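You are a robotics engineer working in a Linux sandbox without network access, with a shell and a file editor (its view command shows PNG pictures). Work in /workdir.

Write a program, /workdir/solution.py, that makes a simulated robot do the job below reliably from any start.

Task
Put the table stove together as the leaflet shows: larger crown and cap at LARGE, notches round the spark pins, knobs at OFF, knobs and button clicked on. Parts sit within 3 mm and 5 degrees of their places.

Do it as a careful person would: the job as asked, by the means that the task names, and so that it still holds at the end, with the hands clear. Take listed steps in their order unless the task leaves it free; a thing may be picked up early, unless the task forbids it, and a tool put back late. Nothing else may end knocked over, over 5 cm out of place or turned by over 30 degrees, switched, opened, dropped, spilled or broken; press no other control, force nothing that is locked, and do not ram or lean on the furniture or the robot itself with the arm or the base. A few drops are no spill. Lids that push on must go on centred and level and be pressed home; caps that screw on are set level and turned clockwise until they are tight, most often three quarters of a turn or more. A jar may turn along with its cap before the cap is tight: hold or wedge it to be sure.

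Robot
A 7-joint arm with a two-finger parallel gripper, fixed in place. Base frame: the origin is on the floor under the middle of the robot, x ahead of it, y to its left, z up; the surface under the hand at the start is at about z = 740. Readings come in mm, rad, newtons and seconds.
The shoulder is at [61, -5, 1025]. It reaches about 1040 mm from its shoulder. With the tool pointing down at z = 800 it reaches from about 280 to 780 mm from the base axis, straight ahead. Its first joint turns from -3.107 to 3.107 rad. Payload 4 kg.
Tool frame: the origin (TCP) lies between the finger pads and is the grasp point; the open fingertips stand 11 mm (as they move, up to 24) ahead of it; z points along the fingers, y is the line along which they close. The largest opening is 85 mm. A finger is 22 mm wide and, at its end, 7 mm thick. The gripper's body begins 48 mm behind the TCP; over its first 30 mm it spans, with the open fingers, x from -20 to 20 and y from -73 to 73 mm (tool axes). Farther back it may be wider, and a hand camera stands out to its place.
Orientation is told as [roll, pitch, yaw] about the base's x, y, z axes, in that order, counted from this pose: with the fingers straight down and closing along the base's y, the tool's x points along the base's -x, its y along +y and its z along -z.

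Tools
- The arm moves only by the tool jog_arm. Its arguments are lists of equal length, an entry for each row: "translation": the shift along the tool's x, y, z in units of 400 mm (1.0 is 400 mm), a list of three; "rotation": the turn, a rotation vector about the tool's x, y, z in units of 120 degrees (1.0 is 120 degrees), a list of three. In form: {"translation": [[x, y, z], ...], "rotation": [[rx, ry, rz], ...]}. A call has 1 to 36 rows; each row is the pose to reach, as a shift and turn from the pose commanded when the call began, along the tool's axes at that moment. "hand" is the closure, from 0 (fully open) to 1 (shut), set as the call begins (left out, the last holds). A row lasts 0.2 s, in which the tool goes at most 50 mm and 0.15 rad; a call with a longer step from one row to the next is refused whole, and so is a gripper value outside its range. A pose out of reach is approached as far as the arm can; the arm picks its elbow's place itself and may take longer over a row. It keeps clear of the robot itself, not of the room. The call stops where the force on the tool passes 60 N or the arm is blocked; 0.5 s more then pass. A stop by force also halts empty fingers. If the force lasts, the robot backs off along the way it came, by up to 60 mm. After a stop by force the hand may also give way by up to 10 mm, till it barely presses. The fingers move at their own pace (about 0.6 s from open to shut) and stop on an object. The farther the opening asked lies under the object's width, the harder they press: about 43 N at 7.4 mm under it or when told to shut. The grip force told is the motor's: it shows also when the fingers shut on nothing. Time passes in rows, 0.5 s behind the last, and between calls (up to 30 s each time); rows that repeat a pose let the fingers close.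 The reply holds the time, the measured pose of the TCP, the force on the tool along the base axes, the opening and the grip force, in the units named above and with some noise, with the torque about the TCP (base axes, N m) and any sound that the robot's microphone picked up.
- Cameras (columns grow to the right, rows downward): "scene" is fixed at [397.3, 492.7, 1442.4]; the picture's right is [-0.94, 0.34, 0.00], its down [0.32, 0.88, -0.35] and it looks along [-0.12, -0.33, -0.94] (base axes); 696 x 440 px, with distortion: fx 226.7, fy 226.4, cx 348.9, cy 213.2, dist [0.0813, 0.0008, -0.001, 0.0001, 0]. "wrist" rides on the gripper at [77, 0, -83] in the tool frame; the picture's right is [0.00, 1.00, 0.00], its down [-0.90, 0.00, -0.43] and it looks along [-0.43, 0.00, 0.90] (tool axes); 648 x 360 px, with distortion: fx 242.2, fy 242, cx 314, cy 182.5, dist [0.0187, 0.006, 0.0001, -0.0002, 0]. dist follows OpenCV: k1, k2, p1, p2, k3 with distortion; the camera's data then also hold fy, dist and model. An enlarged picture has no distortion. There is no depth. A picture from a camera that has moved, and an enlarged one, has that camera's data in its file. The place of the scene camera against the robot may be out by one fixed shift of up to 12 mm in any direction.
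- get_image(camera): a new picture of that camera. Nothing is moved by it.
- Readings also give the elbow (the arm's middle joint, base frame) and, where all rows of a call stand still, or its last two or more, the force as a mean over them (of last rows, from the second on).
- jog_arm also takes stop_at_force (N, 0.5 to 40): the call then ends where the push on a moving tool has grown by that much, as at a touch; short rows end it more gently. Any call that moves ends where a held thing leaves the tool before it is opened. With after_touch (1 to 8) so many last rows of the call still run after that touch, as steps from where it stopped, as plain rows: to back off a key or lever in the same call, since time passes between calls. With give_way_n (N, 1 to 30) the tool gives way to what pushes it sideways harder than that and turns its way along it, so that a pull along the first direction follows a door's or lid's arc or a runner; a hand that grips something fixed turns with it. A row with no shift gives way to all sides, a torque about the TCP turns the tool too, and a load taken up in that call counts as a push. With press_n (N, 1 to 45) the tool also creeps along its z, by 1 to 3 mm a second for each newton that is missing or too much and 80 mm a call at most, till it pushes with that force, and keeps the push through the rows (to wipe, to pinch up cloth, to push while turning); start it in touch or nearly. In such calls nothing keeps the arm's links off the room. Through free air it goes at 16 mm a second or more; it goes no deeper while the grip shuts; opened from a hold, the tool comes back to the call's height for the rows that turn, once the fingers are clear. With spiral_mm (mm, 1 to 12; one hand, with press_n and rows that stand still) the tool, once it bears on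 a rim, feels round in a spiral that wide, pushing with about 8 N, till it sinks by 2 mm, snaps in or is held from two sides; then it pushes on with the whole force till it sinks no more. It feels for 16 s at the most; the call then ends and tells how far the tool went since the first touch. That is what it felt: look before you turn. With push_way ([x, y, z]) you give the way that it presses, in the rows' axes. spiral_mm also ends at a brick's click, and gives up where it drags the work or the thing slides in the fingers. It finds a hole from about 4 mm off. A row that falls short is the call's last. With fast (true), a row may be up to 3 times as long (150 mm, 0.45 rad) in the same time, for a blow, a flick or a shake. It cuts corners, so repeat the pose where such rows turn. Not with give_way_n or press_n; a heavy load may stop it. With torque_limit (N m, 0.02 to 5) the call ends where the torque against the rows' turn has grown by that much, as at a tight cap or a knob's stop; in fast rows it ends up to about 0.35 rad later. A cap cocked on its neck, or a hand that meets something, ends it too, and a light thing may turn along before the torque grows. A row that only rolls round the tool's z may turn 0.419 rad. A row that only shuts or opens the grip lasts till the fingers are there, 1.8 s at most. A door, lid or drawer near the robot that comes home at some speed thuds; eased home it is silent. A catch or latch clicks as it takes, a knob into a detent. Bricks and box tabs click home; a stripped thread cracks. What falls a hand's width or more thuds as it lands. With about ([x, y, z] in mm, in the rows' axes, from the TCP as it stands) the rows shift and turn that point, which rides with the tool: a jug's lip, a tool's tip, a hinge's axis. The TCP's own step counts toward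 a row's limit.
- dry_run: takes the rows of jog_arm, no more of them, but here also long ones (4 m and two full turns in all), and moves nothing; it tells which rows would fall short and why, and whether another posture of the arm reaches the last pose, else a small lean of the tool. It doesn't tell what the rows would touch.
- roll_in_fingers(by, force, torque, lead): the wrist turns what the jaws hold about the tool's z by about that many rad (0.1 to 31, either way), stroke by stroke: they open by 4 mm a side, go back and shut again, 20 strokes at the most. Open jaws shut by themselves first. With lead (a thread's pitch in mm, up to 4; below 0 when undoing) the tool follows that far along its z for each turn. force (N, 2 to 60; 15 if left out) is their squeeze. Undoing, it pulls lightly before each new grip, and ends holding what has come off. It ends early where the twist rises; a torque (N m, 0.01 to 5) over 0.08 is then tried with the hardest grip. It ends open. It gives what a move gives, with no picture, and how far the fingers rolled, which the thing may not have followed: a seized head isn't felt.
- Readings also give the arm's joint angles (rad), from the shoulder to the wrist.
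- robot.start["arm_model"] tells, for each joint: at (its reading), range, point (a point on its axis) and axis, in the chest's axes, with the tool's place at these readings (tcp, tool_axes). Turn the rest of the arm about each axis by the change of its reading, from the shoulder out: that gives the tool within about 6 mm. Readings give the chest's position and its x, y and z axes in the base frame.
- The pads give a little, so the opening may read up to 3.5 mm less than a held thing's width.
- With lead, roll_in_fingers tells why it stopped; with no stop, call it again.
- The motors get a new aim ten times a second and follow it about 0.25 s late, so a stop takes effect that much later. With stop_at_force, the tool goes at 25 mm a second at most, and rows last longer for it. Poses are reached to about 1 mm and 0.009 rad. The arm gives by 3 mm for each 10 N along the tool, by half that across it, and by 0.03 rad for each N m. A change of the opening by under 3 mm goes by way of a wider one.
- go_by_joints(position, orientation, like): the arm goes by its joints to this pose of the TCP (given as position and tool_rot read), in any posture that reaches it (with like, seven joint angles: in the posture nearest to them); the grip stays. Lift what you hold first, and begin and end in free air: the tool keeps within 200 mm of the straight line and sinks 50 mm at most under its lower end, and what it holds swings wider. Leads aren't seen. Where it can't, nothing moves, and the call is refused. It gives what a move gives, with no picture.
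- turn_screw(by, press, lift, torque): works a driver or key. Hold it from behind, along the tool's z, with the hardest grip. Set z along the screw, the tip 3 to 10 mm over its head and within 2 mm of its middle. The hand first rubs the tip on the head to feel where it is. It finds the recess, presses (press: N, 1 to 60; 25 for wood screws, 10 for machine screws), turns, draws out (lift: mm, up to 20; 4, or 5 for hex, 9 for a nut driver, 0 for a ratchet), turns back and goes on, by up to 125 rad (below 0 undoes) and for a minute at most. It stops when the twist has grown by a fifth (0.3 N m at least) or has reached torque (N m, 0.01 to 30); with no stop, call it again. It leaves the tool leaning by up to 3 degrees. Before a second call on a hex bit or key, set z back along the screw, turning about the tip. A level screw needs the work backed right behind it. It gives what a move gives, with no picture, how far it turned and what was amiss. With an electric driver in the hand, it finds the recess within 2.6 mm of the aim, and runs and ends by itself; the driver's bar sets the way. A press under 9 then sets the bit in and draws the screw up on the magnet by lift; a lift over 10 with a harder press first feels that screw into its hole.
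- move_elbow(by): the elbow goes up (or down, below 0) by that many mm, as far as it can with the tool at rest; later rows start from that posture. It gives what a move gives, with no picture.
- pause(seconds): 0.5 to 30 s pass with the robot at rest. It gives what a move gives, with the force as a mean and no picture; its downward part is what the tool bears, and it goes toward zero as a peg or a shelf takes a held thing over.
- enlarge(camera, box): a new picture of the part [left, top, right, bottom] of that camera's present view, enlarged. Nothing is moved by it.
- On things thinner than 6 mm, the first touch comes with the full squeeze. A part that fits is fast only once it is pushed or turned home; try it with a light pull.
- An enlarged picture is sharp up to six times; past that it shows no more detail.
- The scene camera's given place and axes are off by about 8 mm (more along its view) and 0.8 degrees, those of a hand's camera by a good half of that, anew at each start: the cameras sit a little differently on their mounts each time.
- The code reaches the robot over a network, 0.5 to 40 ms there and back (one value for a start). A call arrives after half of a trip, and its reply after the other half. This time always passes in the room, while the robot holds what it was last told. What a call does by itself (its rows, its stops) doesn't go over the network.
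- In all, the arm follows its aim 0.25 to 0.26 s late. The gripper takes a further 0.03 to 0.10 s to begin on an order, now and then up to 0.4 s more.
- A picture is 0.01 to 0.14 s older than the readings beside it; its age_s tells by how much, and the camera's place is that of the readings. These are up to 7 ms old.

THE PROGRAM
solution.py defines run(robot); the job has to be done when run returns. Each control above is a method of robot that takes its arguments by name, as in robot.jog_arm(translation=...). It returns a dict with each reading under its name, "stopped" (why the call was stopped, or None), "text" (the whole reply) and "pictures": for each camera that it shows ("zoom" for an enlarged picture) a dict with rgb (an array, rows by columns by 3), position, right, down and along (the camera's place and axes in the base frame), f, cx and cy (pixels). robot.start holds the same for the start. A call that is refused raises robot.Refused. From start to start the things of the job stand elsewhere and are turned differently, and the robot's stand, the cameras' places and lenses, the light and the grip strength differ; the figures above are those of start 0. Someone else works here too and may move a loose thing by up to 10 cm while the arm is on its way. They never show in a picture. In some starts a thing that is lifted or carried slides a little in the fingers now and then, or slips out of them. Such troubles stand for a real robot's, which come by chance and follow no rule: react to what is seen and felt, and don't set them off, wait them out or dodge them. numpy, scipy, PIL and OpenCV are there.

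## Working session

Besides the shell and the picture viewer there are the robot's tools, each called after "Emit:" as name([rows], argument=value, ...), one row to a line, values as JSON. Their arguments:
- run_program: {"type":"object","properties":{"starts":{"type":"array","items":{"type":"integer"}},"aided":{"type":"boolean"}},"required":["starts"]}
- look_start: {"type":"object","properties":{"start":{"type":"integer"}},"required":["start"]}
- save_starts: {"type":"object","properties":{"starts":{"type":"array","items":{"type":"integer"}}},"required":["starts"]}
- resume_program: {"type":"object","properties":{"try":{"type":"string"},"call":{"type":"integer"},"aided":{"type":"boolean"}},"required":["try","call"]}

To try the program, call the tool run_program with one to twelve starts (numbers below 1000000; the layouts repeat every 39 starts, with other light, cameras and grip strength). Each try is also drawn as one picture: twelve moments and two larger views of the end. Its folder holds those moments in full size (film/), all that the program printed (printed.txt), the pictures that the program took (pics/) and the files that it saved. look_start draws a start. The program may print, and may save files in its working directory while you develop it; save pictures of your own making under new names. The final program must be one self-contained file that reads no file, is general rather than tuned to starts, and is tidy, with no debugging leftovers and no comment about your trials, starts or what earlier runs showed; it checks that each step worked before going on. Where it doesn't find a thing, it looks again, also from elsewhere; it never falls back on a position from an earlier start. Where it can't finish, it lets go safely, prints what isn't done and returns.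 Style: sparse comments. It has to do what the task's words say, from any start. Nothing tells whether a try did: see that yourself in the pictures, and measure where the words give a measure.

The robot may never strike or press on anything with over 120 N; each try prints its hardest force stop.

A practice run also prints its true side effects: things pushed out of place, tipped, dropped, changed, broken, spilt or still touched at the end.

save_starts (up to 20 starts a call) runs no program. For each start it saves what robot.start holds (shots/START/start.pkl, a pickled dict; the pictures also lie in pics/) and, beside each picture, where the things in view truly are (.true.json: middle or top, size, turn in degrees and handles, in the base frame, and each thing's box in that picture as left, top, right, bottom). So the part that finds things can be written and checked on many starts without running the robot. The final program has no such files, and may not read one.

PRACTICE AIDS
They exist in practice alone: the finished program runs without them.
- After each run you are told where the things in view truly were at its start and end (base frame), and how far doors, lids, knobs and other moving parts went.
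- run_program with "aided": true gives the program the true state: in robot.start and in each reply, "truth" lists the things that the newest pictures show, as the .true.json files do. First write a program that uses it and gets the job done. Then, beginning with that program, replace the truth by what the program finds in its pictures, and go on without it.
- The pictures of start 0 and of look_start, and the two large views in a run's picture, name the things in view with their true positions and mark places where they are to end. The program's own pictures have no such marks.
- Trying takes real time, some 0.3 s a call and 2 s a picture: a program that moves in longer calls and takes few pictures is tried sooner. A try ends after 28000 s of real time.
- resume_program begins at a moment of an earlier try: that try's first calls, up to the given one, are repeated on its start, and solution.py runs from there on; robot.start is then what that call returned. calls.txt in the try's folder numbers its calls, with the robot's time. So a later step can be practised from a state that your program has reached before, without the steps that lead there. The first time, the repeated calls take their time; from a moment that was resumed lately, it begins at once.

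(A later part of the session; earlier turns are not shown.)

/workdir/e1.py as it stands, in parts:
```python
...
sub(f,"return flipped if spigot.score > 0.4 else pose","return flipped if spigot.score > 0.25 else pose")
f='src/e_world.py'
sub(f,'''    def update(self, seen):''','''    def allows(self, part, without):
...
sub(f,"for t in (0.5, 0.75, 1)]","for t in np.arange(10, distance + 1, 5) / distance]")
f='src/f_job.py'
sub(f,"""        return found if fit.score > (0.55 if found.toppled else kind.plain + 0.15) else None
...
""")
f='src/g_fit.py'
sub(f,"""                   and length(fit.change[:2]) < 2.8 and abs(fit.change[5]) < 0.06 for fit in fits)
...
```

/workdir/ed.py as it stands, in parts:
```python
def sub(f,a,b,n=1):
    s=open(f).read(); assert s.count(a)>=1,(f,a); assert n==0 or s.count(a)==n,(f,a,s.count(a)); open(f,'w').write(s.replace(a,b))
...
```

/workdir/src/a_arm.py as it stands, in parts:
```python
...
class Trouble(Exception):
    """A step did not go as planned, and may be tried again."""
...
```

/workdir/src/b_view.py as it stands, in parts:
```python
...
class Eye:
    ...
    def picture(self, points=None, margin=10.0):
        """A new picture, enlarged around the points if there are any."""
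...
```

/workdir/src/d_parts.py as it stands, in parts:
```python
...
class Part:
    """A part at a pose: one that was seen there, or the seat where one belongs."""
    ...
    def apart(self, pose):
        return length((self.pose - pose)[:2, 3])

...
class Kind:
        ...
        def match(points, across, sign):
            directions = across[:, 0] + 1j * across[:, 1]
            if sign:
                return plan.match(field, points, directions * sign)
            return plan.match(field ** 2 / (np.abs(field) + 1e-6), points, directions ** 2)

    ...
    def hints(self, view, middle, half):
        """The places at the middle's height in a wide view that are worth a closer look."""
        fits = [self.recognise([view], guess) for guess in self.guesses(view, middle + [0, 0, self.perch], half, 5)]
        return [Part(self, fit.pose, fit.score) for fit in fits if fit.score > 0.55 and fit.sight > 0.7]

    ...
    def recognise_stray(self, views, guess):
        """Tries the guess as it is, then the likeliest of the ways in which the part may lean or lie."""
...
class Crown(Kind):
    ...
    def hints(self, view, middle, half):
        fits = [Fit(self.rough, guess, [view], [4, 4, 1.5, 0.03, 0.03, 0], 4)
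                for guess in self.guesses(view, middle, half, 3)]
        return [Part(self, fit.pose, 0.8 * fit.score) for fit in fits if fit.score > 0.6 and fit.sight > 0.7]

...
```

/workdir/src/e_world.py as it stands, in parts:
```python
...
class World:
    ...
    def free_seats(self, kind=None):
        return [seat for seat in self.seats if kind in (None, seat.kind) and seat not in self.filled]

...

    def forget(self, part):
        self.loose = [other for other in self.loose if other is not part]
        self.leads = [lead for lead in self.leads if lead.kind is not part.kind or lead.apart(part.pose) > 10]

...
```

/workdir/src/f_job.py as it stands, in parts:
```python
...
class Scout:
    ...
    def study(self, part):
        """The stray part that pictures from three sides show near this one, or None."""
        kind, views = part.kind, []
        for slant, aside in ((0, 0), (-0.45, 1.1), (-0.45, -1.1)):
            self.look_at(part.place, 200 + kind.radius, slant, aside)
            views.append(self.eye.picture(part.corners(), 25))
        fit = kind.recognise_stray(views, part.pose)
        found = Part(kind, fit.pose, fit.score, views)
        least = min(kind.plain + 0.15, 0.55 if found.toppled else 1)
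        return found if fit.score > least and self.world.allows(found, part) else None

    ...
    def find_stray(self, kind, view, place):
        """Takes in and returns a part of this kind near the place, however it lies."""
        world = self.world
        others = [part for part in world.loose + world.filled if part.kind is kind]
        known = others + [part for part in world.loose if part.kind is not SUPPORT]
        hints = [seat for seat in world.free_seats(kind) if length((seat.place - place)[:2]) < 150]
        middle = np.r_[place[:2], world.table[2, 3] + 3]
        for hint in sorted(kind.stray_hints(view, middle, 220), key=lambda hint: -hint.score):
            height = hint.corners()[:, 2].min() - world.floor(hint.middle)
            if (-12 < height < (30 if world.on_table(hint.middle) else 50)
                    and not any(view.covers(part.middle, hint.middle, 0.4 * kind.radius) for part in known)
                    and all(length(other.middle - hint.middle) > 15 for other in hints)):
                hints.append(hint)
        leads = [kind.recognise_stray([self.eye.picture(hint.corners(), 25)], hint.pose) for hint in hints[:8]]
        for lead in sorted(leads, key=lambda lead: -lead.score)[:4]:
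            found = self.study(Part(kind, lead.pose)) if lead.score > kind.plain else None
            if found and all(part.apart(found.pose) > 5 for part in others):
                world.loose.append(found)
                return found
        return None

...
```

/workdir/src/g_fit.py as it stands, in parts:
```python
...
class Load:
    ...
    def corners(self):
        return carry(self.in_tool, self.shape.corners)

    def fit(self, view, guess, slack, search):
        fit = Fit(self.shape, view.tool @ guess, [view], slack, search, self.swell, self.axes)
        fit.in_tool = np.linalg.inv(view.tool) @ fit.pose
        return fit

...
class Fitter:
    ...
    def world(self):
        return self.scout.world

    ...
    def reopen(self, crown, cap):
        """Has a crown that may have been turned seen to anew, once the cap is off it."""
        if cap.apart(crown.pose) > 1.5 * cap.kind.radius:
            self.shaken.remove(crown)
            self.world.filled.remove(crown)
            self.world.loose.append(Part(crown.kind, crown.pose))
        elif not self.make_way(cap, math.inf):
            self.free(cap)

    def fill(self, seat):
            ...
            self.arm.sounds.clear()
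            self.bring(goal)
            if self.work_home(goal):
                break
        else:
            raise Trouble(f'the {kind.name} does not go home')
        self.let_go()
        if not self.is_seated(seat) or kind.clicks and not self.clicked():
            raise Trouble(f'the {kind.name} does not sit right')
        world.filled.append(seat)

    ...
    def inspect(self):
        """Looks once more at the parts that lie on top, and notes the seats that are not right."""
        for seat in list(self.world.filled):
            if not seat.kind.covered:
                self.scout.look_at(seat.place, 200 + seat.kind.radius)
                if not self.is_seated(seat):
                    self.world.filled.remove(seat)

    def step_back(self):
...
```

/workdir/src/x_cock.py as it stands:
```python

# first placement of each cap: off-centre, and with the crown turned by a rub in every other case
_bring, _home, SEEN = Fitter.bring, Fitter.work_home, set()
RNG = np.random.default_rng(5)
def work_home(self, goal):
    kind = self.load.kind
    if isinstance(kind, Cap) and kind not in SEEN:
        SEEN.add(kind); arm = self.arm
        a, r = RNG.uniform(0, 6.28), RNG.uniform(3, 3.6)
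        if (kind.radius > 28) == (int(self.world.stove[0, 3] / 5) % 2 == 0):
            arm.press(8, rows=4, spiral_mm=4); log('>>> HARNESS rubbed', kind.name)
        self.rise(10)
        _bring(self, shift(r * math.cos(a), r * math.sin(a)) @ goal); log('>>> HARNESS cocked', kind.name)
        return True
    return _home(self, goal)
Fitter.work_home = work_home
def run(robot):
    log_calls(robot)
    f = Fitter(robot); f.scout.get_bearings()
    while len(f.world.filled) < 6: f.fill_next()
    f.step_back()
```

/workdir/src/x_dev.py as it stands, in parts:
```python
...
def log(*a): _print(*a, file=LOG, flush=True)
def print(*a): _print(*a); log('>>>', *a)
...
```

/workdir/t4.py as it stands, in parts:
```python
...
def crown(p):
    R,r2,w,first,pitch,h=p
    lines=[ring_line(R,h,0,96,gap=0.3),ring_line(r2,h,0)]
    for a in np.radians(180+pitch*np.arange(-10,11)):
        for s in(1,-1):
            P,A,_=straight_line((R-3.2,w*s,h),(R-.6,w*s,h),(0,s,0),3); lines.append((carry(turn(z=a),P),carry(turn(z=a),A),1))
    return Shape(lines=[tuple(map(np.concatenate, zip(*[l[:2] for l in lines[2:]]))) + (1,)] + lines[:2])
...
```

```bash
cd /workdir; cat src/a_arm.py
```

```text
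"""Puts the table stove together: drip pans, crowns, caps, pan supports, bezels, knobs, button.

Lengths are in mm and angles in rad. A pose is a 4 x 4 matrix in the base frame. A part's frame
lies in the middle of its underside; the stove's lies on its top plate, with y toward the back.
"""
import itertools
import math

import cv2
import numpy as np
from scipy.optimize import least_squares
from scipy.spatial.transform import Rotation


class Trouble(Exception):
    """A step did not go as planned, and may be tried again."""


class Stuck(Exception):
    """The job cannot go on."""


# ---------------------------------------------------------------- geometry

def wrap(angle, period=2 * math.pi):
    return (angle + period / 2) % period - period / 2


def length(vector):
    return float(np.linalg.norm(vector))


def shift(x=0.0, y=0.0, z=0.0):
    pose = np.eye(4)
    pose[:3, 3] = x, y, z
    return pose


def turn(x=0.0, y=0.0, z=0.0):
    pose = np.eye(4)
    pose[:3, :3] = cv2.Rodrigues(np.array([x, y, z], float))[0]
    return pose


def step(six):
    return shift(*six[:3]) @ turn(*six[3:6])


def difference(a, b):
    """Shift and rotation vector that lead from pose a to pose b, in a's axes."""
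    d = np.linalg.inv(a) @ b
    return np.r_[d[:3, 3], Rotation.from_matrix(d[:3, :3]).as_rotvec()]


def extent(change):
    """How far a shift and turn moves the rim of a part."""
    return length(change * [1, 1, 1, 40, 40, 40])


def carry(pose, points):
    return np.asarray(points, float) @ pose[:3, :3].T + pose[:3, 3]


def local(pose, points):
    return (np.asarray(points, float) - pose[:3, 3]) @ pose[:3, :3]


def heading(pose):
    return math.atan2(pose[1, 0], pose[0, 0])


def lean(pose):
    return math.acos(np.clip(pose[2, 2], -1, 1))


def raised(pose, height):
    return shift(z=height) @ pose


def circle(radius, z, count=48):
    angles = np.arange(count) * 2 * math.pi / count
    return np.c_[radius * np.cos(angles), radius * np.sin(angles), np.full(count, float(z))]


def box(xs, ys, zs):
    return np.array(list(itertools.product(xs, ys, zs)), float)


class Block:
    """An upright obstacle with rounded corners, hollow if it has a wall."""

    def __init__(self, pose, half, top, rounding=None, wall=None):
        self.pose, self.half, self.top, self.wall = pose, np.broadcast_to(half, 2), top, wall
        self.rounding = min(self.half) if rounding is None else rounding

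    def gap(self, points):
        """How far the points are from it. Heights are known better, and so count more."""
        points = local(self.pose, points)
        x, y = (np.abs(points[..., k]) - self.half[k] + self.rounding for k in (0, 1))
        side = np.hypot(np.maximum(x, 0), np.maximum(y, 0)) + np.minimum(np.maximum(x, y), 0) - self.rounding
        if self.wall:
            side = np.maximum(side, -side - self.wall)
        return np.maximum(side, 2.5 * (points[..., 2] - self.top))


# ---------------------------------------------------------------- arm

SHOULDER = np.array([60.0, 0.0, 1024.8])
UPPER_ARM, FOREARM, HAND = 420.8, 314.3, 309.6
NEAREST, FARTHEST = 253.0, 724.0
DOWN = turn(x=math.pi)
CAMERA = np.array([77.0, 0.0, -83.0])
FULL_OPENING = 85.0


def fingertip(opening):
    """How far the fingertips stand ahead of the TCP."""
    return math.sqrt(57.15 ** 2 - (opening / 2 - 4.9) ** 2) - 32.04


def hand_points(width, opening):
    """Points on the hand's surface in the tool frame, open around a thing of that width."""
    y, z = opening / 2, fingertip(width)
    side = np.r_[box(np.linspace(-11, 11, 5), (y, y + 3.5, y + 7), (z,)),
                 box((-11, 11), (y, y + 7), z - np.array([5, 10, 17, 25, 38])),
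                 box((-8, -4, 0, 4, 8), (y + 14,), (z - 5,)), box((-8, 8), (y + 10,), (z - 3,)),
                 box((-8, 8), (y + 14,), (z - 20, z - 38)),
                 box((-20, 0, 20), (y, y + 16, y + 32), (z - 42,)), box((-20, 20), (0, 37, 73), (-60,)),
                 box((60, 100), (0, 20), (-65, -115)), box((-65,), (0, 20), (-85, -130)), box((80,), (25,), (-160,))]
    return np.concatenate([side, side * [1, -1, 1]] + [circle(48, z, 8) for z in (-75, -150, -230, -310)])


def wrist_of(tool):
    return tool[:3, 3] - HAND * tool[:3, 2] - SHOULDER


def azimuth(point):
    return math.atan2(point[1] - SHOULDER[1], point[0] - SHOULDER[0])


def posture(tool):
    """Joint angles with the elbow up."""
    wrist = wrist_of(tool)
    span = length(wrist)
    swing = math.atan2(wrist[1], wrist[0])
    bend = math.acos(np.clip((span ** 2 - UPPER_ARM ** 2 - FOREARM ** 2) / (2 * UPPER_ARM * FOREARM), -1, 1))
    lift = math.acos(wrist[2] / span) - math.atan2(FOREARM * math.sin(bend), UPPER_ARM + FOREARM * math.cos(bend))
    m = turn(y=-lift - bend) @ turn(z=-swing) @ tool @ turn(z=math.pi)
    return np.array([swing, lift, 0.0, bend, -math.atan2(m[1, 2], m[0, 2]),
                     math.acos(np.clip(m[2, 2], -1, 1)), -math.atan2(m[2, 1], -m[2, 0])])


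def reach_at(height):
    """How near and how far out the wrist may be at that height over the shoulder.

    The upper arm keeps leaning forward: past the upright, the shoulder would wind itself up.
    """
    elbow = UPPER_ARM * np.array([math.sin(0.13), math.cos(0.13)])
    near = max(math.sqrt(max(NEAREST ** 2 - height ** 2, 0)),
               elbow[0] + math.sqrt(max(FOREARM ** 2 - (elbow[1] - height) ** 2, 0)))
    return near, math.sqrt(max(FARTHEST ** 2 - height ** 2, 0))


def wrist_bend(tool):
    """How far the hand is bent down from the forearm. Near 0 the wrist may flip over."""
    q = posture(tool)
    return q[5] * math.cos(q[4])


def reachable(tool, bend=0.17):
    wrist = wrist_of(tool)
    near, far = reach_at(wrist[2])
    if not near <= length(wrist[:2]) <= far:
        return False
    q = posture(tool)
    return wrist_bend(tool) > bend and abs(q[4]) < 1.3 and q[5] < 1.97 and abs(q[6]) < 2.65


def within_reach(tool):
    """The pose, moved toward or away from the robot as far as the reach and the wrist demand."""
    wrist = wrist_of(tool)
    near, far = reach_at(wrist[2])
    radius = length(wrist[:2])
    way = 1 if wrist_bend(tool) < 1 else -1
    for allowed in np.clip(np.clip(radius, near - 5, far + 5) + way * np.arange(0, 100, 3), near - 5, far + 5):
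        moved = shift(*wrist[:2] * (allowed / radius - 1)) @ tool
        if wrist_bend(moved) > 0.15 and posture(moved)[5] < 1.99:
            break
    return moved


def spin_and_tilt(tool):
    """The tool's turn about the vertical, counted from outward, and its tilt in its own axes."""
    axis = np.cross([0, 0, -1], tool[:3, 2])
    tilt = axis / max(length(axis), 1e-9) * math.acos(np.clip(-tool[2, 2], -1, 1))
    plumb = turn(*-tilt) @ tool
    return wrap(heading(plumb) - azimuth(tool[:3, 3])), tilt @ plumb[:3, :3]


class Arm:
    """Moves the tool to poses in the base frame.

    Rows count from the commanded pose, which no reading tells and which the arm meets only to
    about a millimetre, so it is tracked here with a Kalman filter.
    """
    GIVE = np.array([0.15, 0.15, 0.3])      # mm for each newton along the tool's axes
    SCATTER = np.diag([0.6 ** 2] * 3 + [0.002 ** 2] * 3)

    def __init__(self, robot):
        self.robot = robot
        self.sounds = []
        self.read(robot.start)
        self.forget()

    def read(self, reply):
        self.pose = shift(*reply['position'])
        self.pose[:3, :3] = Rotation.from_euler('xyz', reply['tool_rot']).as_matrix() @ np.diag([-1, 1, -1])
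        self.joints, self.elbow = np.array(reply['joint angles']), np.array(reply['elbow'])
        self.opening = reply['opening']
        self.force = np.array(reply['contact_force'])
        self.stopped = reply.get('stopped')
        self.short = 'out of reach' in reply['text']
        self.sounds += str(reply.get('heard', '')).replace(',', ' ').split()

    def twisted(self):
        """Whether the arm has left the posture for which the moves are planned."""
        across = np.cross([0, 0, 1], wrist_of(self.pose))
        return (self.short or self.joints[1] < -0.1 or self.joints[5] < 0
                or abs((self.elbow - SHOULDER) @ across) > 200 * length(across))

    def forget(self):
        self.aim, self.doubt = self.pose.copy(), self.SCATTER.copy()

    def track(self, aim):
        way = aim[:3, 3] - self.aim[:3, 3]
        moved = np.abs(difference(self.aim, aim)).max() > 1e-6
        self.aim = aim
        if not moved or length(self.force) > 8:
            return
        spread = np.eye(6)
        spread[:3, 3:] = np.cross(way, np.eye(3))
        self.doubt = spread @ self.doubt @ spread.T + self.SCATTER * (0.01 + length(way) / 1000)
        gain = self.doubt @ np.linalg.inv(self.doubt + self.SCATTER)
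        error = difference(aim, self.pose).reshape(2, 3) @ aim[:3, :3].T
        change = gain @ error.ravel()
        self.aim = aim @ step((change.reshape(2, 3) @ aim[:3, :3]).ravel())
        self.doubt = self.doubt - gain @ self.doubt

    def follow(self, poses, **options):
        """Runs through the poses; returns whether the last one was reached."""
        while poses:
            rows = np.array([difference(self.aim, pose) for pose in poses[:36]])
            rows /= [400] * 3 + [math.radians(120)] * 3
            count = max(1, np.cumprod(np.abs(rows).max(1) < 0.99).sum())
            self.read(self.robot.jog_arm(translation=rows[:count, :3].tolist(),
                                         rotation=rows[:count, 3:].tolist(), **options))
            if self.stopped or self.short or 'press_n' in options:
                self.forget()
                return False
            self.track(poses[count - 1])
            poses = poses[count:]
        return True

    def line(self, goal, pace=35.0, rest=0, **options):
        way = difference(self.aim, goal)
        count = max(1, math.ceil(length(way[:3]) / pace), math.ceil(length(way[3:]) / 0.12))
        poses = [self.aim @ step(way * k / count) for k in range(1, count + 1)]
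        return self.follow(poses + poses[-1:] * rest, **options)

    def route(self, goals):
        """Poses on a way through the goals that never turns the wrist through its stop."""
        poses, start = [], self.aim
        spin, tilt = spin_and_tilt(start)
        spin = self.joints[6] + wrap(spin - self.joints[6])
        for goal in goals:
            goal_spin, goal_tilt = spin_and_tilt(goal)
            for t in np.linspace(0, 1, 100):
                point = start[:3, 3] * (1 - t) + goal[:3, 3] * t
                facing = azimuth(point) + spin * (1 - t) + goal_spin * t
                poses.append(within_reach(shift(*point) @ turn(z=facing) @ DOWN
                                          @ turn(*tilt * (1 - t) + goal_tilt * t)))
            start, spin, tilt = goal, goal_spin, goal_tilt
        rows = [self.aim]
        for pose, following in zip(poses, poses[1:]):
            way = difference(rows[-1], following)
            if length(way[:3]) > 36 or length(way[3:]) > 0.12:
                rows.append(pose)
        return rows[1:] + poses[-1:]

    def sweep(self, goals):
        """Goes through free air by way of the goals."""
        rows = self.route(goals)
        if not self.follow(rows + rows[-1:]):
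            raise Trouble(f'the arm was stopped on its way: {self.stopped or "out of reach"}')
        if length(self.force) > 15:
            raise Trouble('the hand has met something')

    def press(self, force, rows=8, way=np.zeros(3), **options):
        """Pushes straight down, and goes the way meanwhile."""
        self.follow([shift(*way * k / rows) @ self.aim for k in range(1, rows + 1)],
                    press_n=force, push_way=(-self.aim[2, :3]).tolist(), **options)

    def ease_off(self):
        """Takes back most of a push: as far as the arm has given way to it, so that nothing is lifted."""
        if self.force[2] > 6:
            self.line(self.aim @ shift(*0.85 * self.GIVE * (self.force @ self.aim[:3, :3])), rest=1)
            self.forget()

    def settle(self, goal):
        """Goes to the goal by the joints, into the posture with the elbow up."""
        angles = Rotation.from_matrix(goal[:3, :3] @ np.diag([-1, 1, -1])).as_euler('xyz')
        try:
            self.read(self.robot.go_by_joints(position=goal[:3, 3].tolist(), orientation=angles.tolist(),
                                              like=posture(goal).tolist()))
        except self.robot.Refused as refusal:
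            raise Trouble(f'the arm finds no way: {refusal}') from refusal
        self.forget()

    def grip(self, opening):
        self.follow([self.aim] * 4, hand=float(np.clip(1 - opening / FULL_OPENING, 0, 1)))
```

```bash
cd /workdir; cat > t60.py <<'E'
import re,glob,collections,numpy as np
for f in sorted(glob.glob('runs/0[23]*/log.txt')):
    for l in open(f):
        m=re.match(r'(\d+) (stray3) (.*?) score ([\d.]+) sight ([\d.]+).*\] (\[.*?\]) lean ([\d.]+) TRUE d=\[(.*?)\] yaw \S+ tilt (\S+)',l)
        if not m or 'cap' not in m[3]: continue
        d=np.array(m[8].split(),float); ok=np.linalg.norm(d)<8; s=float(m[4]); top=float(m[7])>54
        if (not ok and s>0.36) or (ok and s<0.6): print(f[5:-8],m[1],m[3],s,m[6],'lean',m[7],'OK' if ok else 'false',d,'tilt',m[9])
E
python3 t60.py
```

```text
023_start12 191 small cap 0.42 [484.6 -30.8 818.9] lean 2.2 OK [ 0.6  0.  -0.5] tilt 0
023_start12 198 small cap 0.41 [484.4 -30.8 818.6] lean 2.1 OK [ 0.5  0.  -0.8] tilt 0
023_start13 547 large cap 0.4 [501.6 241.4 818. ] lean 0.5 OK [ 0.6  0.3 -1.4] tilt 0
024_start39 416 large cap 0.17 [464.1 -27.3 812.5] lean 6.5 OK [-2.6 -0.3 -6.9] tilt 0
024_start44 349 large cap 0.38 [488.8 139.9 819.1] lean 1.5 OK [ 0.8 -0.2 -0.3] tilt 0
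024_start50 363 small cap 0.37 [ 463.3 -177.   818. ] lean 0.2 OK [ 0.3  1.  -1.4] tilt 0
024_start50 502 small cap 0.34 [ 463.4 -177.5  818. ] lean 0.2 OK [ 0.4  0.5 -1.4] tilt 0
024_start50 670 small cap 0.33 [ 463.1 -177.5  818. ] lean 0.2 OK [ 0.1  0.5 -1.4] tilt 0
024_start50 696 small cap 0.34 [ 463.3 -177.3  817.9] lean 0.2 OK [ 0.3  0.7 -1.5] tilt 0
024_start53 497 large cap 0.36 [515.5  36.5 818.3] lean 0.5 OK [ 0.5 -0.5 -1.1] tilt 0
024_start58 329 small cap 0.31 [ 491.2 -135.5  818.5] lean 1.2 OK [-0.7 -0.4 -0.9] tilt 0
024_start58 431 small cap 0.42 [ 491.1 -135.5  818.6] lean 1.9 OK [-0.7 -0.4 -0.8] tilt 0
027_start80 267 small cap 0.53 [484.  -84.9 821.3] lean 5.9 OK [ 0.7 -0.4 -1.2] tilt 6
027_start80 274 small cap 0.52 [484.1 -84.9 821.3] lean 6.1 OK [ 0.8 -0.4 -1.1] tilt 6
027_start86 139 large cap 0.47 [405.7 139.9 818.4] lean 0.9 OK [-0.2 -1.  -1. ] tilt 0
027_start86 146 large cap 0.47 [405.7 139.9 818.8] lean 0.6 OK [-0.2 -1.  -0.6] tilt 0
030_start124 638 large cap 0.57 [ 512.1 -226.6  764.2] lean 170.8 OK [ 1.  -0.5 -0.3] tilt 171
034_start126 537 large cap 0.44 [348.9 517.5 834.7] lean 179.6 OK [-0.1 -0.4  0.1] tilt 180
034_start126 785 large cap 0.54 [ 91.2 722.7 754.1] lean 87.1 false [-254.1  200.5  -74.6] tilt 180
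034_start126 824 large cap 0.52 [184.2 838.3 759.6] lean 94.4 false [-169.   316.6  -69.8] tilt 180
034_start126 830 large cap 0.47 [160.  841.  766.9] lean 87.3 false [-184.8  326.7  -61.8] tilt 180
034_start126 836 large cap 0.48 [130.4 898.6 770.7] lean 95.0 false [-222.8  376.9  -58.7] tilt 180
034_start126 904 large cap 0.48 [348.9 517.7 834.5] lean 179.5 OK [-0.2 -0.4 -0.1] tilt 180
034_start126 942 large cap 0.45 [348.7 517.5 834.8] lean 179.4 OK [-0.4 -0.5  0.2] tilt 180
034_start126 979 large cap 0.63 [854.6 205.8 763.4] lean 92.5 false [209.3  29.2  13.2] tilt 0
034_start126 990 large cap 0.65 [854.7 206.1 763.3] lean 92.6 false [209.5  29.5  13.1] tilt 0
034_start126 1001 large cap 0.63 [855.3 206.4 762.9] lean 92.5 false [210.   29.7  12.6] tilt 0
034_start126 1012 large cap 0.64 [855.  206.1 762.5] lean 92.3 false [209.7  29.5  12.3] tilt 0
034_start126 1023 large cap 0.64 [855.3 206.4 762.1] lean 92.5 false [210.   29.8  11.8] tilt 0
034_start126 1034 large cap 0.64 [855.  206.  761.8] lean 92.2 false [209.7  29.4  11.6] tilt 0
034_start126 1045 large cap 0.66 [854.9 205.9 762.1] lean 92.1 false [209.7  29.3  11.9] tilt 0
034_start126 1056 large cap 0.67 [854.8 206.  762.5] lean 92.2 false [209.6  29.4  12.3] tilt 0
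034_start126 1067 large cap 0.65 [855.  206.1 762.3] lean 92.4 false [209.7  29.5  12.1] tilt 0
034_start126 1078 large cap 0.65 [855.3 206.3 762. ] lean 92.5 false [210.   29.7  11.7] tilt 0
038_start144 163 large cap 0.5 [332.5 525.9 821.7] lean 5.3 OK [-0.6  0.4 -0.7] tilt 5
038_start144 170 large cap 0.49 [332.6 526.3 821.5] lean 5.0 OK [-0.5  0.8 -1. ] tilt 5
038_start144 266 small cap 0.58 [485.  374.7 821. ] lean 6.2 OK [-0.4  0.7 -1.4] tilt 5
038_start144 273 small cap 0.58 [485.  374.6 821.1] lean 6.4 OK [-0.4  0.6 -1.3] tilt 5
038_start149 256 large cap 0.37 [ 383.9 -192.   720.8] lean 87.6 false [-203.5  -25.   -28.9] tilt 0
038_start149 308 large cap 0.39 [406.7  -2.8 761.9] lean 98.0 false [-180.8  164.2   11.1] tilt 0
038_start149 376 large cap 0.41 [ 557.2 -397.6  778.6] lean 86.5 false [ -41.4 -230.6   28.9] tilt 0
038_start150 166 large cap 0.56 [276.4 468.9 821.3] lean 5.4 OK [-0.6 -0.6 -1.1] tilt 5
038_start150 173 large cap 0.54 [276.4 468.7 821.5] lean 5.4 OK [-0.7 -0.7 -0.9] tilt 5
038_start151 190 large cap 0.47 [484.1  87.1 821.1] lean 5.4 OK [ 0.7  0.4 -1.4] tilt 5
038_start151 197 large cap 0.46 [484.1  87.  821.2] lean 5.1 OK [ 0.7  0.3 -1.2] tilt 5
```

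```bash
cd /workdir; cat > t60.py <<'E'
import re,glob,collections,numpy as np
seen=set()
for f in sorted(glob.glob('runs/0[23]*/log.txt')):
    for l in open(f):
        m=re.match(r'(\d+) (stray3) (.*?) score ([\d.]+) sight ([\d.]+).*\] (\[.*?\]) lean ([\d.]+) TRUE d=\[(.*?)\] yaw \S+ tilt (\S+)',l)
        if not m or not('cap' in m[3] or 'crown' in m[3]): continue
        d=np.array(m[8].split(),float); ok=np.linalg.norm(d)<8; s=float(m[4]); top=float(m[7])>54
        key=(f,m[3],ok,round(float(m[7])/15))
        if top and (ok or s>0.5) and key not in seen:
            seen.add(key); print(f[5:-8],m[1],m[3],s,m[6],'lean',m[7],'OK' if ok else 'false','tilt',m[9])
E
python3 t60.py
```

```text
027_start81 137 large cap 0.93 [476.5 246.9 758.9] lean 171.4 OK tilt 171
030_start124 175 large crown 0.62 [415.  256.6 776.7] lean 80.8 OK tilt 81
030_start124 638 large cap 0.57 [ 512.1 -226.6  764.2] lean 170.8 OK tilt 171
030_start125 181 large cap 0.66 [ 475.3 -247.4  762.7] lean 165.4 OK tilt 165
030_start125 245 small cap 0.86 [293.8 543.8 755.5] lean 179.2 OK tilt 180
033_start126 122 large crown 0.69 [186.1 543.5 772.5] lean 70.5 OK tilt 71
033_start127 273 small crown 0.73 [391.3 503.4 767.3] lean 89.8 OK tilt 90
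033_start127 338 large cap 0.8 [319.9 392.2 762.8] lean 179.3 OK tilt 180
033_start127 401 small cap 0.91 [ 484.5 -181.3  755.3] lean 179.1 OK tilt 180
033_start128 123 large crown 0.76 [ 327.4 -446.5  763.9] lean 179.3 OK tilt 180
033_start128 220 small crown 0.79 [ 325.9 -446.   764. ] lean 179.3 OK tilt 180
033_start128 320 large cap 0.87 [569.5 261.  755.9] lean 179.3 OK tilt 180
033_start128 488 small cap 0.85 [ 428.5 -385.3  759.9] lean 168.7 OK tilt 169
033_start129 215 large cap 0.86 [486.9 344.2 759.4] lean 170.6 OK tilt 171
033_start129 424 small cap 0.62 [ 533.  -145.3  765.7] lean 89.4 OK tilt 90
034_start126 342 small crown 0.56 [774.6  74.8 741.3] lean 85.3 false tilt 0
034_start126 537 large cap 0.44 [348.9 517.5 834.7] lean 179.6 OK tilt 180
034_start126 785 large cap 0.54 [ 91.2 722.7 754.1] lean 87.1 false tilt 180
034_start126 1107 small cap 0.79 [562.  181.8 762.3] lean 163.5 OK tilt 163
034_start127 111 large crown 0.77 [445.3 535.1 763.5] lean 179.3 OK tilt 180
034_start127 276 large crown 0.56 [415.7 573.1 765.6] lean 176.5 false tilt 12
034_start127 353 small cap 0.95 [362.7 410.5 751.6] lean 179.4 OK tilt 180
034_start128 200 large cap 0.92 [562.8 244.8 755.6] lean 179.4 OK tilt 180
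034_start128 300 small cap 0.77 [ 510.1 -323.5  761.8] lean 166.3 OK tilt 166
034_start129 226 small crown 0.74 [487.9 117.8 822.7] lean 156.5 OK tilt 156
034_start129 298 large cap 0.72 [ 429.5 -327.3  767.6] lean 153.8 OK tilt 153
034_start129 348 small cap 0.84 [500.8 348.8 759.5] lean 171.2 OK tilt 171
038_start149 384 large crown 0.52 [579.9 237.5 840.4] lean 175.1 false tilt 0
038_start149 408 large crown 0.3 [585.1  18.2 818.1] lean 155.3 OK tilt 0
038_start149 495 large crown 0.54 [ 677.7 -393.6  758.7] lean 83.4 false tilt 0
038_start149 625 large crown 0.32 [584.1  18.6 817.4] lean 158.8 OK tilt 0
```

```bash
cd /workdir; cp -r src old/src_038; cat > e2.py <<'E'
from ed import *
sub('src/f_job.py', """        least = min(kind.plain + 0.15, 0.55 if found.toppled else 1)
        return""", """        least = 0.55 if found.toppled else kind.plain + 0.15
        if isinstance(kind, Cap) and any(found.apart(seat.pose) < 10 for seat in self.world.free_seats(kind)):
            least -= 0.15       # it shows poorly over the black drip pan
        return""")
sub('src/f_job.py', """        leads = [kind.recognise_stray([self.eye.picture(hint.corners(), 25)], hint.pose) for hint in hints[:8]]
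        for lead in sorted(leads, key=lambda lead: -lead.score)[:4]:
            found = self.study(Part(kind, lead.pose)) if lead.score > kind.plain else None
""", """        fits = [kind.recognise_stray([self.eye.picture(hint.corners(), 25)], hint.pose) for hint in hints[:8]]
        leads = [Part(kind, fit.pose, fit.score) for fit in fits if fit.score > kind.plain]
        for lead in sorted(leads, key=lambda lead: 0.2 * lead.toppled - lead.score)[:4]:
            found = self.study(lead)
""")
sub('src/e_world.py', """    def forget(self, part):
""", """    def unseat(self, seat):
        \"\"\"Takes the part in the seat for a loose one.\"\"\"
        self.filled = [other for other in self.filled if other is not seat]
        self.loose.append(Part(seat.kind, seat.pose))

    def forget(self, part):
""")
sub('src/g_fit.py', """            self.world.filled.remove(crown)
            self.world.loose.append(Part(crown.kind, crown.pose))
""", """            self.world.unseat(crown)
""")
sub('src/g_fit.py', """            raise Trouble(f'the {kind.name} does not sit right')
""", """            world.unseat(seat)
            raise Trouble(f'the {kind.name} does not sit right')
""")
sub('src/g_fit.py', """                    self.world.filled.remove(seat)
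""", """                    self.world.unseat(seat)
""")
E
python3 e2.py; ./build.sh src/x_dev.py src/x_cock.py; cat build.sh; cat src/b_view.py
```

```text
2004 solution.py
#!/bin/bash
cd /workdir; cat src/[a-h]_*.py ${@} > solution.py; python3 -c "import ast;ast.parse(open('solution.py').read())"; wc -l solution.py


# ---------------------------------------------------------------- pictures

# Weights of red, green and blue, and an offset, that make a thing of this colour stand out dark.
GREY, BLACK, RED = (0, 1, 0, 0), (1.4, 0, -0.4, 0), (-1, 1, 0, 140)


def finger_solids(opening):
    """Convex pieces of the two fingers in the tool frame."""
    y, z = opening / 2, fingertip(opening)
    pieces = [np.r_[box((-11, 11), (y, y + 7), (z, z - 38)), box((-8, 8), (y + 14,), (z - 5, z - 38))],
              np.r_[box((-11, 11), (y, y + 14), (z - 36,)), box((-20, 20), (y - 2, y + 32), (z - 42, z - 60))],
              np.r_[box((-20, 20), (y - 2, y + 32), (z - 58,)), box((-20, 20), (0, 73), (-60, -85))]]
    return [piece * [1, side, 1] for piece in pieces for side in (1, -1)]


class View:
    """A picture of the wrist camera, with the camera's pose corrected by its mounting error."""

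    def __init__(self, picture, mount, tool, opening):
        self.rgb = np.ascontiguousarray(picture['rgb'])
        self.images = {}
        self.grey = self.image(GREY)
        u, _, v = np.linalg.svd(np.array([picture['right'], picture['down'], picture['along']], float).T)
        self.given = shift(*picture['position'])
        self.given[:3, :3] = u @ v
        self.focal = np.array([picture['f'], picture.get('fy', picture['f'])])
        self.centre = np.array([picture['cx'], picture['cy']]) - 0.5
        self.distortion = picture.get('dist')
        self.size = np.array(self.grey.shape[::-1])
        self.tool, self.opening = tool, opening
        self.remount(mount)

    def image(self, colour):
        if colour not in self.images:
            mixed = np.maximum(self.rgb @ np.float32(colour[:3]) + colour[3], 0)
            self.images[colour] = cv2.GaussianBlur(mixed, (0, 0), 0.7)
        return self.images[colour]

    def gradient(self, colour, scale):
        """The direction of the brightness gradient over about a millimetre, fading where it is weak."""
        if (colour, scale) not in self.images:
            soft = cv2.GaussianBlur(np.log(self.image(colour) + 25), (0, 0), max(scale, 1))
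            field = np.dstack(np.gradient(soft)[::-1]) * max(scale, 1)
            self.images[colour, scale] = field / np.sqrt((field ** 2).sum(2, keepdims=True) + 0.025 ** 2)
        return self.images[colour, scale]

    def remount(self, mount):
        self.camera = self.given @ step(mount)
        self.eye = self.camera[:3, 3]
        self.clear = np.zeros(self.grey.shape, np.uint8)
        self.clear[2:-2, 2:-2] = 1
        for piece in finger_solids(self.opening):
            self.hide(carry(self.tool, piece + 0.7 * np.sign(piece - piece.mean(0))))

    def hide(self, solid):
        hull = cv2.convexHull(np.clip(self.project(solid), -2e4, 2e4).astype(np.int32))
        cv2.fillConvexPoly(self.clear, hull, 0)

    def project(self, points, camera=None):
        d = local(self.camera if camera is None else camera, points)
        xy = d[..., :2] / np.maximum(d[..., 2:], 1.0)
        if self.distortion is not None:
            k1, k2, p1, p2 = self.distortion[:4]
            x, y = xy[..., 0], xy[..., 1]
            r2 = np.minimum(x * x + y * y, 4.0)
            grow = 1 + k1 * r2 + k2 * r2 * r2 + 2 * p1 * y + 2 * p2 * x
            xy = np.stack([x * grow + p2 * r2, y * grow + p1 * r2], -1)
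        return xy * self.focal + self.centre

    def scale(self, point):
        """Pixels for a millimetre at the point."""
        return self.focal[0] / max(local(self.camera, point)[2], 1.0)

    def covers(self, point, other, radius):
        """Whether the other point lies, in the picture, within that radius of the point."""
        return length(self.project(point) - self.project(other)) < radius * self.scale(point)

    def pick(self, image, pixels):
        flat = np.clip(pixels, -9, 9e3).astype(np.float32).reshape(-1, pixels.shape[-2], 2)
        return cv2.remap(image, flat, None, cv2.INTER_LINEAR).reshape(pixels.shape[:-1] + image.shape[2:])

    def sees(self, pixels):
        return self.pick(self.clear, pixels) > 0

    def brightness(self, points):
        pixels = self.project(points)
        values = self.pick(self.grey, pixels)[self.sees(pixels)]
        return np.median(values) + 10 if len(values) else math.nan


class Plan:
    """A view redrawn as seen from straight above, true to scale at one height."""

    def __init__(self, view, middle, half, grain=1.5, colour=GREY):
        self.view, self.grain = view, grain
        ticks = np.arange(-half, half + grain / 2, grain)
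        x, y = np.meshgrid(ticks, ticks)
        self.points = np.stack([x, y, 0 * x], -1) + middle
        pixels = view.project(self.points)
        blur = 0.4 * grain * view.scale(np.asarray(middle))
        self.grey = view.pick(cv2.GaussianBlur(view.image(colour), (0, 0), blur), pixels)
        self.clear = cv2.erode(view.sees(pixels).astype(np.uint8), np.ones((3, 3)))

    def gradient(self):
        """The direction of the brightness gradient as a complex number, fading where it is weak."""
        soft = cv2.GaussianBlur(np.log(self.grey + 25), (0, 0), 1.0)
        field = (np.gradient(soft, axis=1) + 1j * np.gradient(soft, axis=0)) * self.clear
        return field / np.sqrt(np.abs(field) ** 2 + 0.04 ** 2)

    def match(self, field, points, directions):
        """For each place, how well the field agrees with the directions at the points around it."""
        cells = np.round(points[:, :2] / self.grain).astype(int)
        half = np.abs(cells).max()
        kernel = np.zeros((2 * half + 1, 2 * half + 1), complex)
        np.add.at(kernel, (cells[:, 1] + half, cells[:, 0] + half), directions / len(points))
        return sum(cv2.filter2D(part(field).astype(np.float32), -1, part(kernel).astype(np.float32),
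                                borderType=cv2.BORDER_CONSTANT) for part in (np.real, np.imag) if part(kernel).any())

    def poses(self, scores, angles, least, count):
        """The best few places and turns, from a map of scores for each of the angles."""
        score, best = np.max(scores, 0), np.argmax(scores, 0)
        size = 2 * int(12 / self.grain) + 1
        tops = np.argwhere((score >= cv2.dilate(score, np.ones((size, size)))) & (score > least))
        return [shift(*self.points[cell]) @ turn(z=angles[best[cell]])
                for cell in sorted(map(tuple, tops), key=lambda cell: -score[cell])[:count]]


def outline(solid, flat, most):
    """Points evenly round a solid whose corners show at flat, the directions outward there, and its sides."""
    order = cv2.convexHull(flat.astype(np.float32), returnPoints=False)[:, 0]
    corners, flat = solid[order], flat[order]
    sides = np.roll(flat, -1, 0) - flat
    spans = np.maximum(np.linalg.norm(sides, axis=1), 1e-6)
    outward = sides[:, ::-1] * [1, -1] / spans[:, None]
    count = int(np.clip(spans.sum() / 3, 24, most))
    distances = (np.arange(count) + 0.5) / count * spans.sum()
    along = np.interp(distances, np.r_[0, spans.cumsum()], np.arange(len(spans) + 1))
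    i, t = along.astype(int), (along % 1)[:, None]
    return corners[i] * (1 - t) + np.roll(corners, -1, 0)[i] * t, outward[i], (outward, (outward * flat).sum(1))


class Shape:
    """What a thing looks like: convex solids that stand out dark, lines on it and a bore through it.

    A line is points, directions across it and a sign: 1 where it gets lighter along these
    directions, 0 where that depends on the light. The solids' outlines have such a sign too.
    From below, the lines under it show instead. A bore is a radius and a height.
    """
    SHIFTS = box(np.arange(-15, 16, 1.5), np.arange(-15, 16, 1.5), (0,))

    def __init__(self, solids=(), lines=(), colour=GREY, bore=None, under=(), sign=1):
        self.solids, self.lines, self.under = list(solids), list(lines), list(under)
        self.colour, self.bore, self.sign = colour, bore, sign
        self.corners = np.concatenate(self.solids + [line[0] for line in self.lines])

    def lines_from(self, eye):
        if not self.bore:
            return self.under if self.under and eye[2] < 0 else self.lines
        points, across, sign = ring_line(self.bore[0], 0, -1, 96)
        points[:, 2] = self.bore[1] * (((eye - points) * across).sum(1) > 0)
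        return self.lines + [(points, across, sign)]

    def edges(self, view, pose):
        """Points on the edges in sight, their pixels, the directions across them and their signs."""
        found = []
        hulls = []
        for solid in self.solids:
            pixels = view.project(carry(pose, solid))
            points, outward, hull = outline(solid, pixels, 400 / (1 + len(self.solids) // 3))
            found.append([points, outward, np.full(len(points), self.sign)])
            hulls.append(hull)
        for k, entry in enumerate(found if len(found) > 1 else ()):
            pixels = view.project(carry(pose, entry[0]))
            bare = np.all([(pixels @ outward.T - offset).max(1) > 1.5
                           for j, (outward, offset) in enumerate(hulls) if j != k], 0)
            found[k] = [column[bare] for column in entry]
        for points, across, sign in self.lines_from(local(pose, view.eye)):
            tangent = np.cross([0, 0, 1], across)
            pixels = view.project(carry(pose, np.stack([points, points + 0.1 * tangent, points + 0.1 * across])))
            normal = (pixels[1] - pixels[0])[:, ::-1] * [1, -1]
            normal *= np.sign((normal * (pixels[2] - pixels[0])).sum(1))[:, None]
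            normal /= np.maximum(np.linalg.norm(normal, axis=1), 1e-9)[:, None]
            found.append([points, normal, np.full(len(points), sign)])
        points, across, signs = (np.concatenate(column) for column in zip(*found))
        pixels = view.project(carry(pose, points))
        seen = view.sees(pixels + 2 * across) & view.sees(pixels - 2 * across)
        return points[seen], pixels[seen], across[seen], signs[seen], seen.mean()

    def aligned(self, views, pose):
        """A score, and the pose shifted to where the edges best meet those of the views."""
        score, normal, pull = 0.0, 0.01 * np.eye(3), np.zeros(3)
        for view in views:
            _, pixels, across, signs, _ = self.edges(view, pose)
            if len(signs):
                scale, few = view.scale(pose[:3, 3]), slice(None, None, 1 + len(signs) // 100)
                shifted = pixels[few] + scale * self.SHIFTS[:, None, :2]
                field = view.pick(view.gradient(self.colour, round(scale)), shifted)
                along = (field * across[few]).sum(2)
                scores = np.where(signs[few] == 0, np.abs(along), along * signs[few]).mean(1)
                ray = (pose[:3, 3] - view.eye) / length(pose[:3, 3] - view.eye)
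                sideways = np.eye(3) - np.outer(ray, ray)
                score += scores.max()
                normal += sideways
                pull += sideways @ view.camera[:3, :3] @ self.SHIFTS[scores.argmax()]
        return score, shift(*np.linalg.solve(normal, pull)) @ pose


def ring_line(radius, z, sign, count=48, gap=0.0):
    points = circle(radius, z, count)
    points = points[np.abs(np.arctan2(points[:, 1], points[:, 0])) >= gap]
    return points, points * [1, 1, 0] / radius, sign


def straight_line(start, end, across, count):
    t = (np.arange(count)[:, None] + 0.5) / count
    return np.array(start) * (1 - t) + np.array(end) * t, np.tile(np.array(across, float), (count, 1)), 1


def edge_offsets(view, colour, pixels, across, signs, span):
    """How far the picture's edges lie from the pixels, and how distinct they are (0 to 1)."""
    stride = max(0.5, span / 10)
    offsets = np.arange(-round(span / stride) - 2, round(span / stride) + 3) * stride
    profile = view.pick(view.image(colour), pixels[:, None] + offsets[:, None] * across[:, None])
    slopes = (profile[:, 2:] - profile[:, :-2]) / (2 * stride)
    slopes = np.where(signs[:, None] == 0, np.abs(slopes), slopes * signs[:, None])
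    middle = slopes[:, 1:-1]
    crests = np.where((middle >= slopes[:, :-2]) & (middle >= slopes[:, 2:]), middle, 0)
    crests *= np.clip(110 / (profile[:, 2:-2] + 18), 1, 4)      # in the dark, a small step counts for more
    i = (crests * (1 - 0.5 * (offsets[2:-2] / offsets[-2]) ** 2)).argmax(1)
    k = np.arange(len(i))
    before, best, after = slopes[k, i], slopes[k, i + 1], slopes[k, i + 2]
    fine = np.clip(0.5 * (before - after) / np.minimum(before - 2 * best + after, -1e-6), -0.5, 0.5)
    return offsets[i + 2] + fine * stride, np.clip((crests[k, i] - 1.5) / 4, 0, 1)


class Fit:
    """The pose at which a shape's edges lie on those in the views.

    slack tells how far the pose may be from the guess, as shifts and turns in the axes, a frame on
    the shape. Dark outlines look a little larger or smaller than they are, by swell pixels. Each
    view but the last may be out by some tenths of a millimetre.
    """

    def __init__(self, shape, guess, views, slack, search=4.0, swell=None, axes=np.eye(4)):
        def placed(state):
            return guess @ axes @ step(state) @ np.linalg.inv(axes)

        spreads = np.r_[slack, 0.4 * (swell is None), [0.3, 0.3] * (len(views) - 1), 0, 0]
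        weights = np.maximum(spreads, 1e-5) ** -2
        prior = np.zeros(len(spreads))
        prior[6] = swell or 0.0
        state, nudges = prior.copy(), np.diag([0.01] * 3 + [1e-4] * 3)
        self.scores, self.sight = [0.0], 0.0
        for reach in (1.0, 1.0, 0.6, 0.35, 0.2, 0.0, 0.0):
            pose, rows, sights = placed(state), [], []
            for k, view in enumerate(views):
                points, pixels, across, signs, sight = shape.edges(view, pose)
                if len(points) < 8:
                    continue
                scale, drift = view.scale(pose[:3, 3]), slice(7 + 2 * k, 9 + 2 * k)
                span = max(reach * search * scale, 1.5, 0.5 * scale)
                offsets, distinct = edge_offsets(view, shape.colour, pixels + scale * state[drift], across, signs, span)
                moved = view.project(np.stack([carry(placed(state[:6] + nudge), points) for nudge in nudges]))
                jacobian = np.zeros((len(points), len(state)))
                jacobian[:, :6] = ((moved - pixels) * across).sum(2).T / nudges.diagonal()
                jacobian[:, 6], jacobian[:, drift] = signs, scale * across
                rows.append((jacobian, offsets - state[6] * signs, distinct, span))
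                sights.append(sight)
            if not rows:
                break
            change = np.zeros(len(state))
            for narrow in (1.2, 0.8, 0.55, 0.55):
                normal, pull, self.scores = np.diag(weights), weights * (prior - state), []
                for jacobian, offsets, distinct, span in rows:
                    miss = offsets - jacobian @ change
                    trust = distinct * np.clip(1 - (miss / (narrow * span)) ** 2, 0, 1) ** 2
                    trust *= min(1.0, 60 / len(trust)) / (0.25 * span) ** 2
                    normal += jacobian.T @ (jacobian * trust[:, None])
                    pull += jacobian.T @ (offsets * trust)
                    self.scores.append(np.mean(distinct * (np.abs(miss) < 0.45 * span)))
                change = np.linalg.solve(normal, pull)
            state += change
            self.sight = max(sights)
        self.pose, self.swell, self.change = placed(state), state[6], state[:6]
        self.score = float(np.mean(self.scores))


def plainest(fits, margin=0.08):
    """The first of the fits that is about as good as the best."""
    best = max(fit.score for fit in fits)
    return next(fit for fit in fits if fit.score >= best - margin)


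class Eye:
    """The wrist camera."""
    RAY = 0.17      # the line of sight that is used, off the tool's z: clear of the fingers

    def __init__(self, arm):
        self.arm = arm
        self.mount = np.zeros(6)
        picture = arm.robot.get_image(camera='wrist')['pictures']['wrist']
        self.wide = View(picture, self.mount, arm.pose, arm.opening)
        self.in_tool = np.linalg.inv(arm.pose) @ self.wide.given

    def picture(self, points=None, margin=10.0):
        """A new picture, enlarged around the points if there are any."""
        if points is None:
            picture = self.arm.robot.get_image(camera='wrist')['pictures']['wrist']
        else:
            camera = self.arm.pose @ self.in_tool @ step(self.mount)
            pixels = self.wide.project(points, camera)
            border = margin * self.wide.focal[0] / length(points.mean(0) - camera[:3, 3])
            size = np.clip(np.ptp(pixels, axis=0) + 2 * border, self.wide.size / 6, self.wide.size)
            corner = np.clip((pixels.min(0) + pixels.max(0) - size) / 2, 0, self.wide.size - size)
            frame = [int(value) for value in np.r_[corner, corner + size]]
            picture = self.arm.robot.enlarge(camera='wrist', box=frame)['pictures']['zoom']
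        given = View(picture, self.mount, self.arm.pose, self.arm.opening).given
        return View(picture, self.mount, given @ np.linalg.inv(self.in_tool), self.arm.opening)

    def viewpoints(self, target, distance, facing=None, slant=0.0):
        """Tool poses in reach that show the target, as nearly at this slant as can be."""
        facing = azimuth(target) if facing is None else facing
        for extra in sorted(np.arange(-0.8, 0.81, 0.08), key=abs):
            tool = turn(z=facing) @ DOWN @ turn(y=self.RAY + slant + extra)
            ray = np.array([-math.sin(self.RAY), 0, math.cos(self.RAY)])
            tool[:3, 3] = target - carry(tool, CAMERA + distance * ray)
            if reachable(tool, bend=0.42):
                yield tool
```

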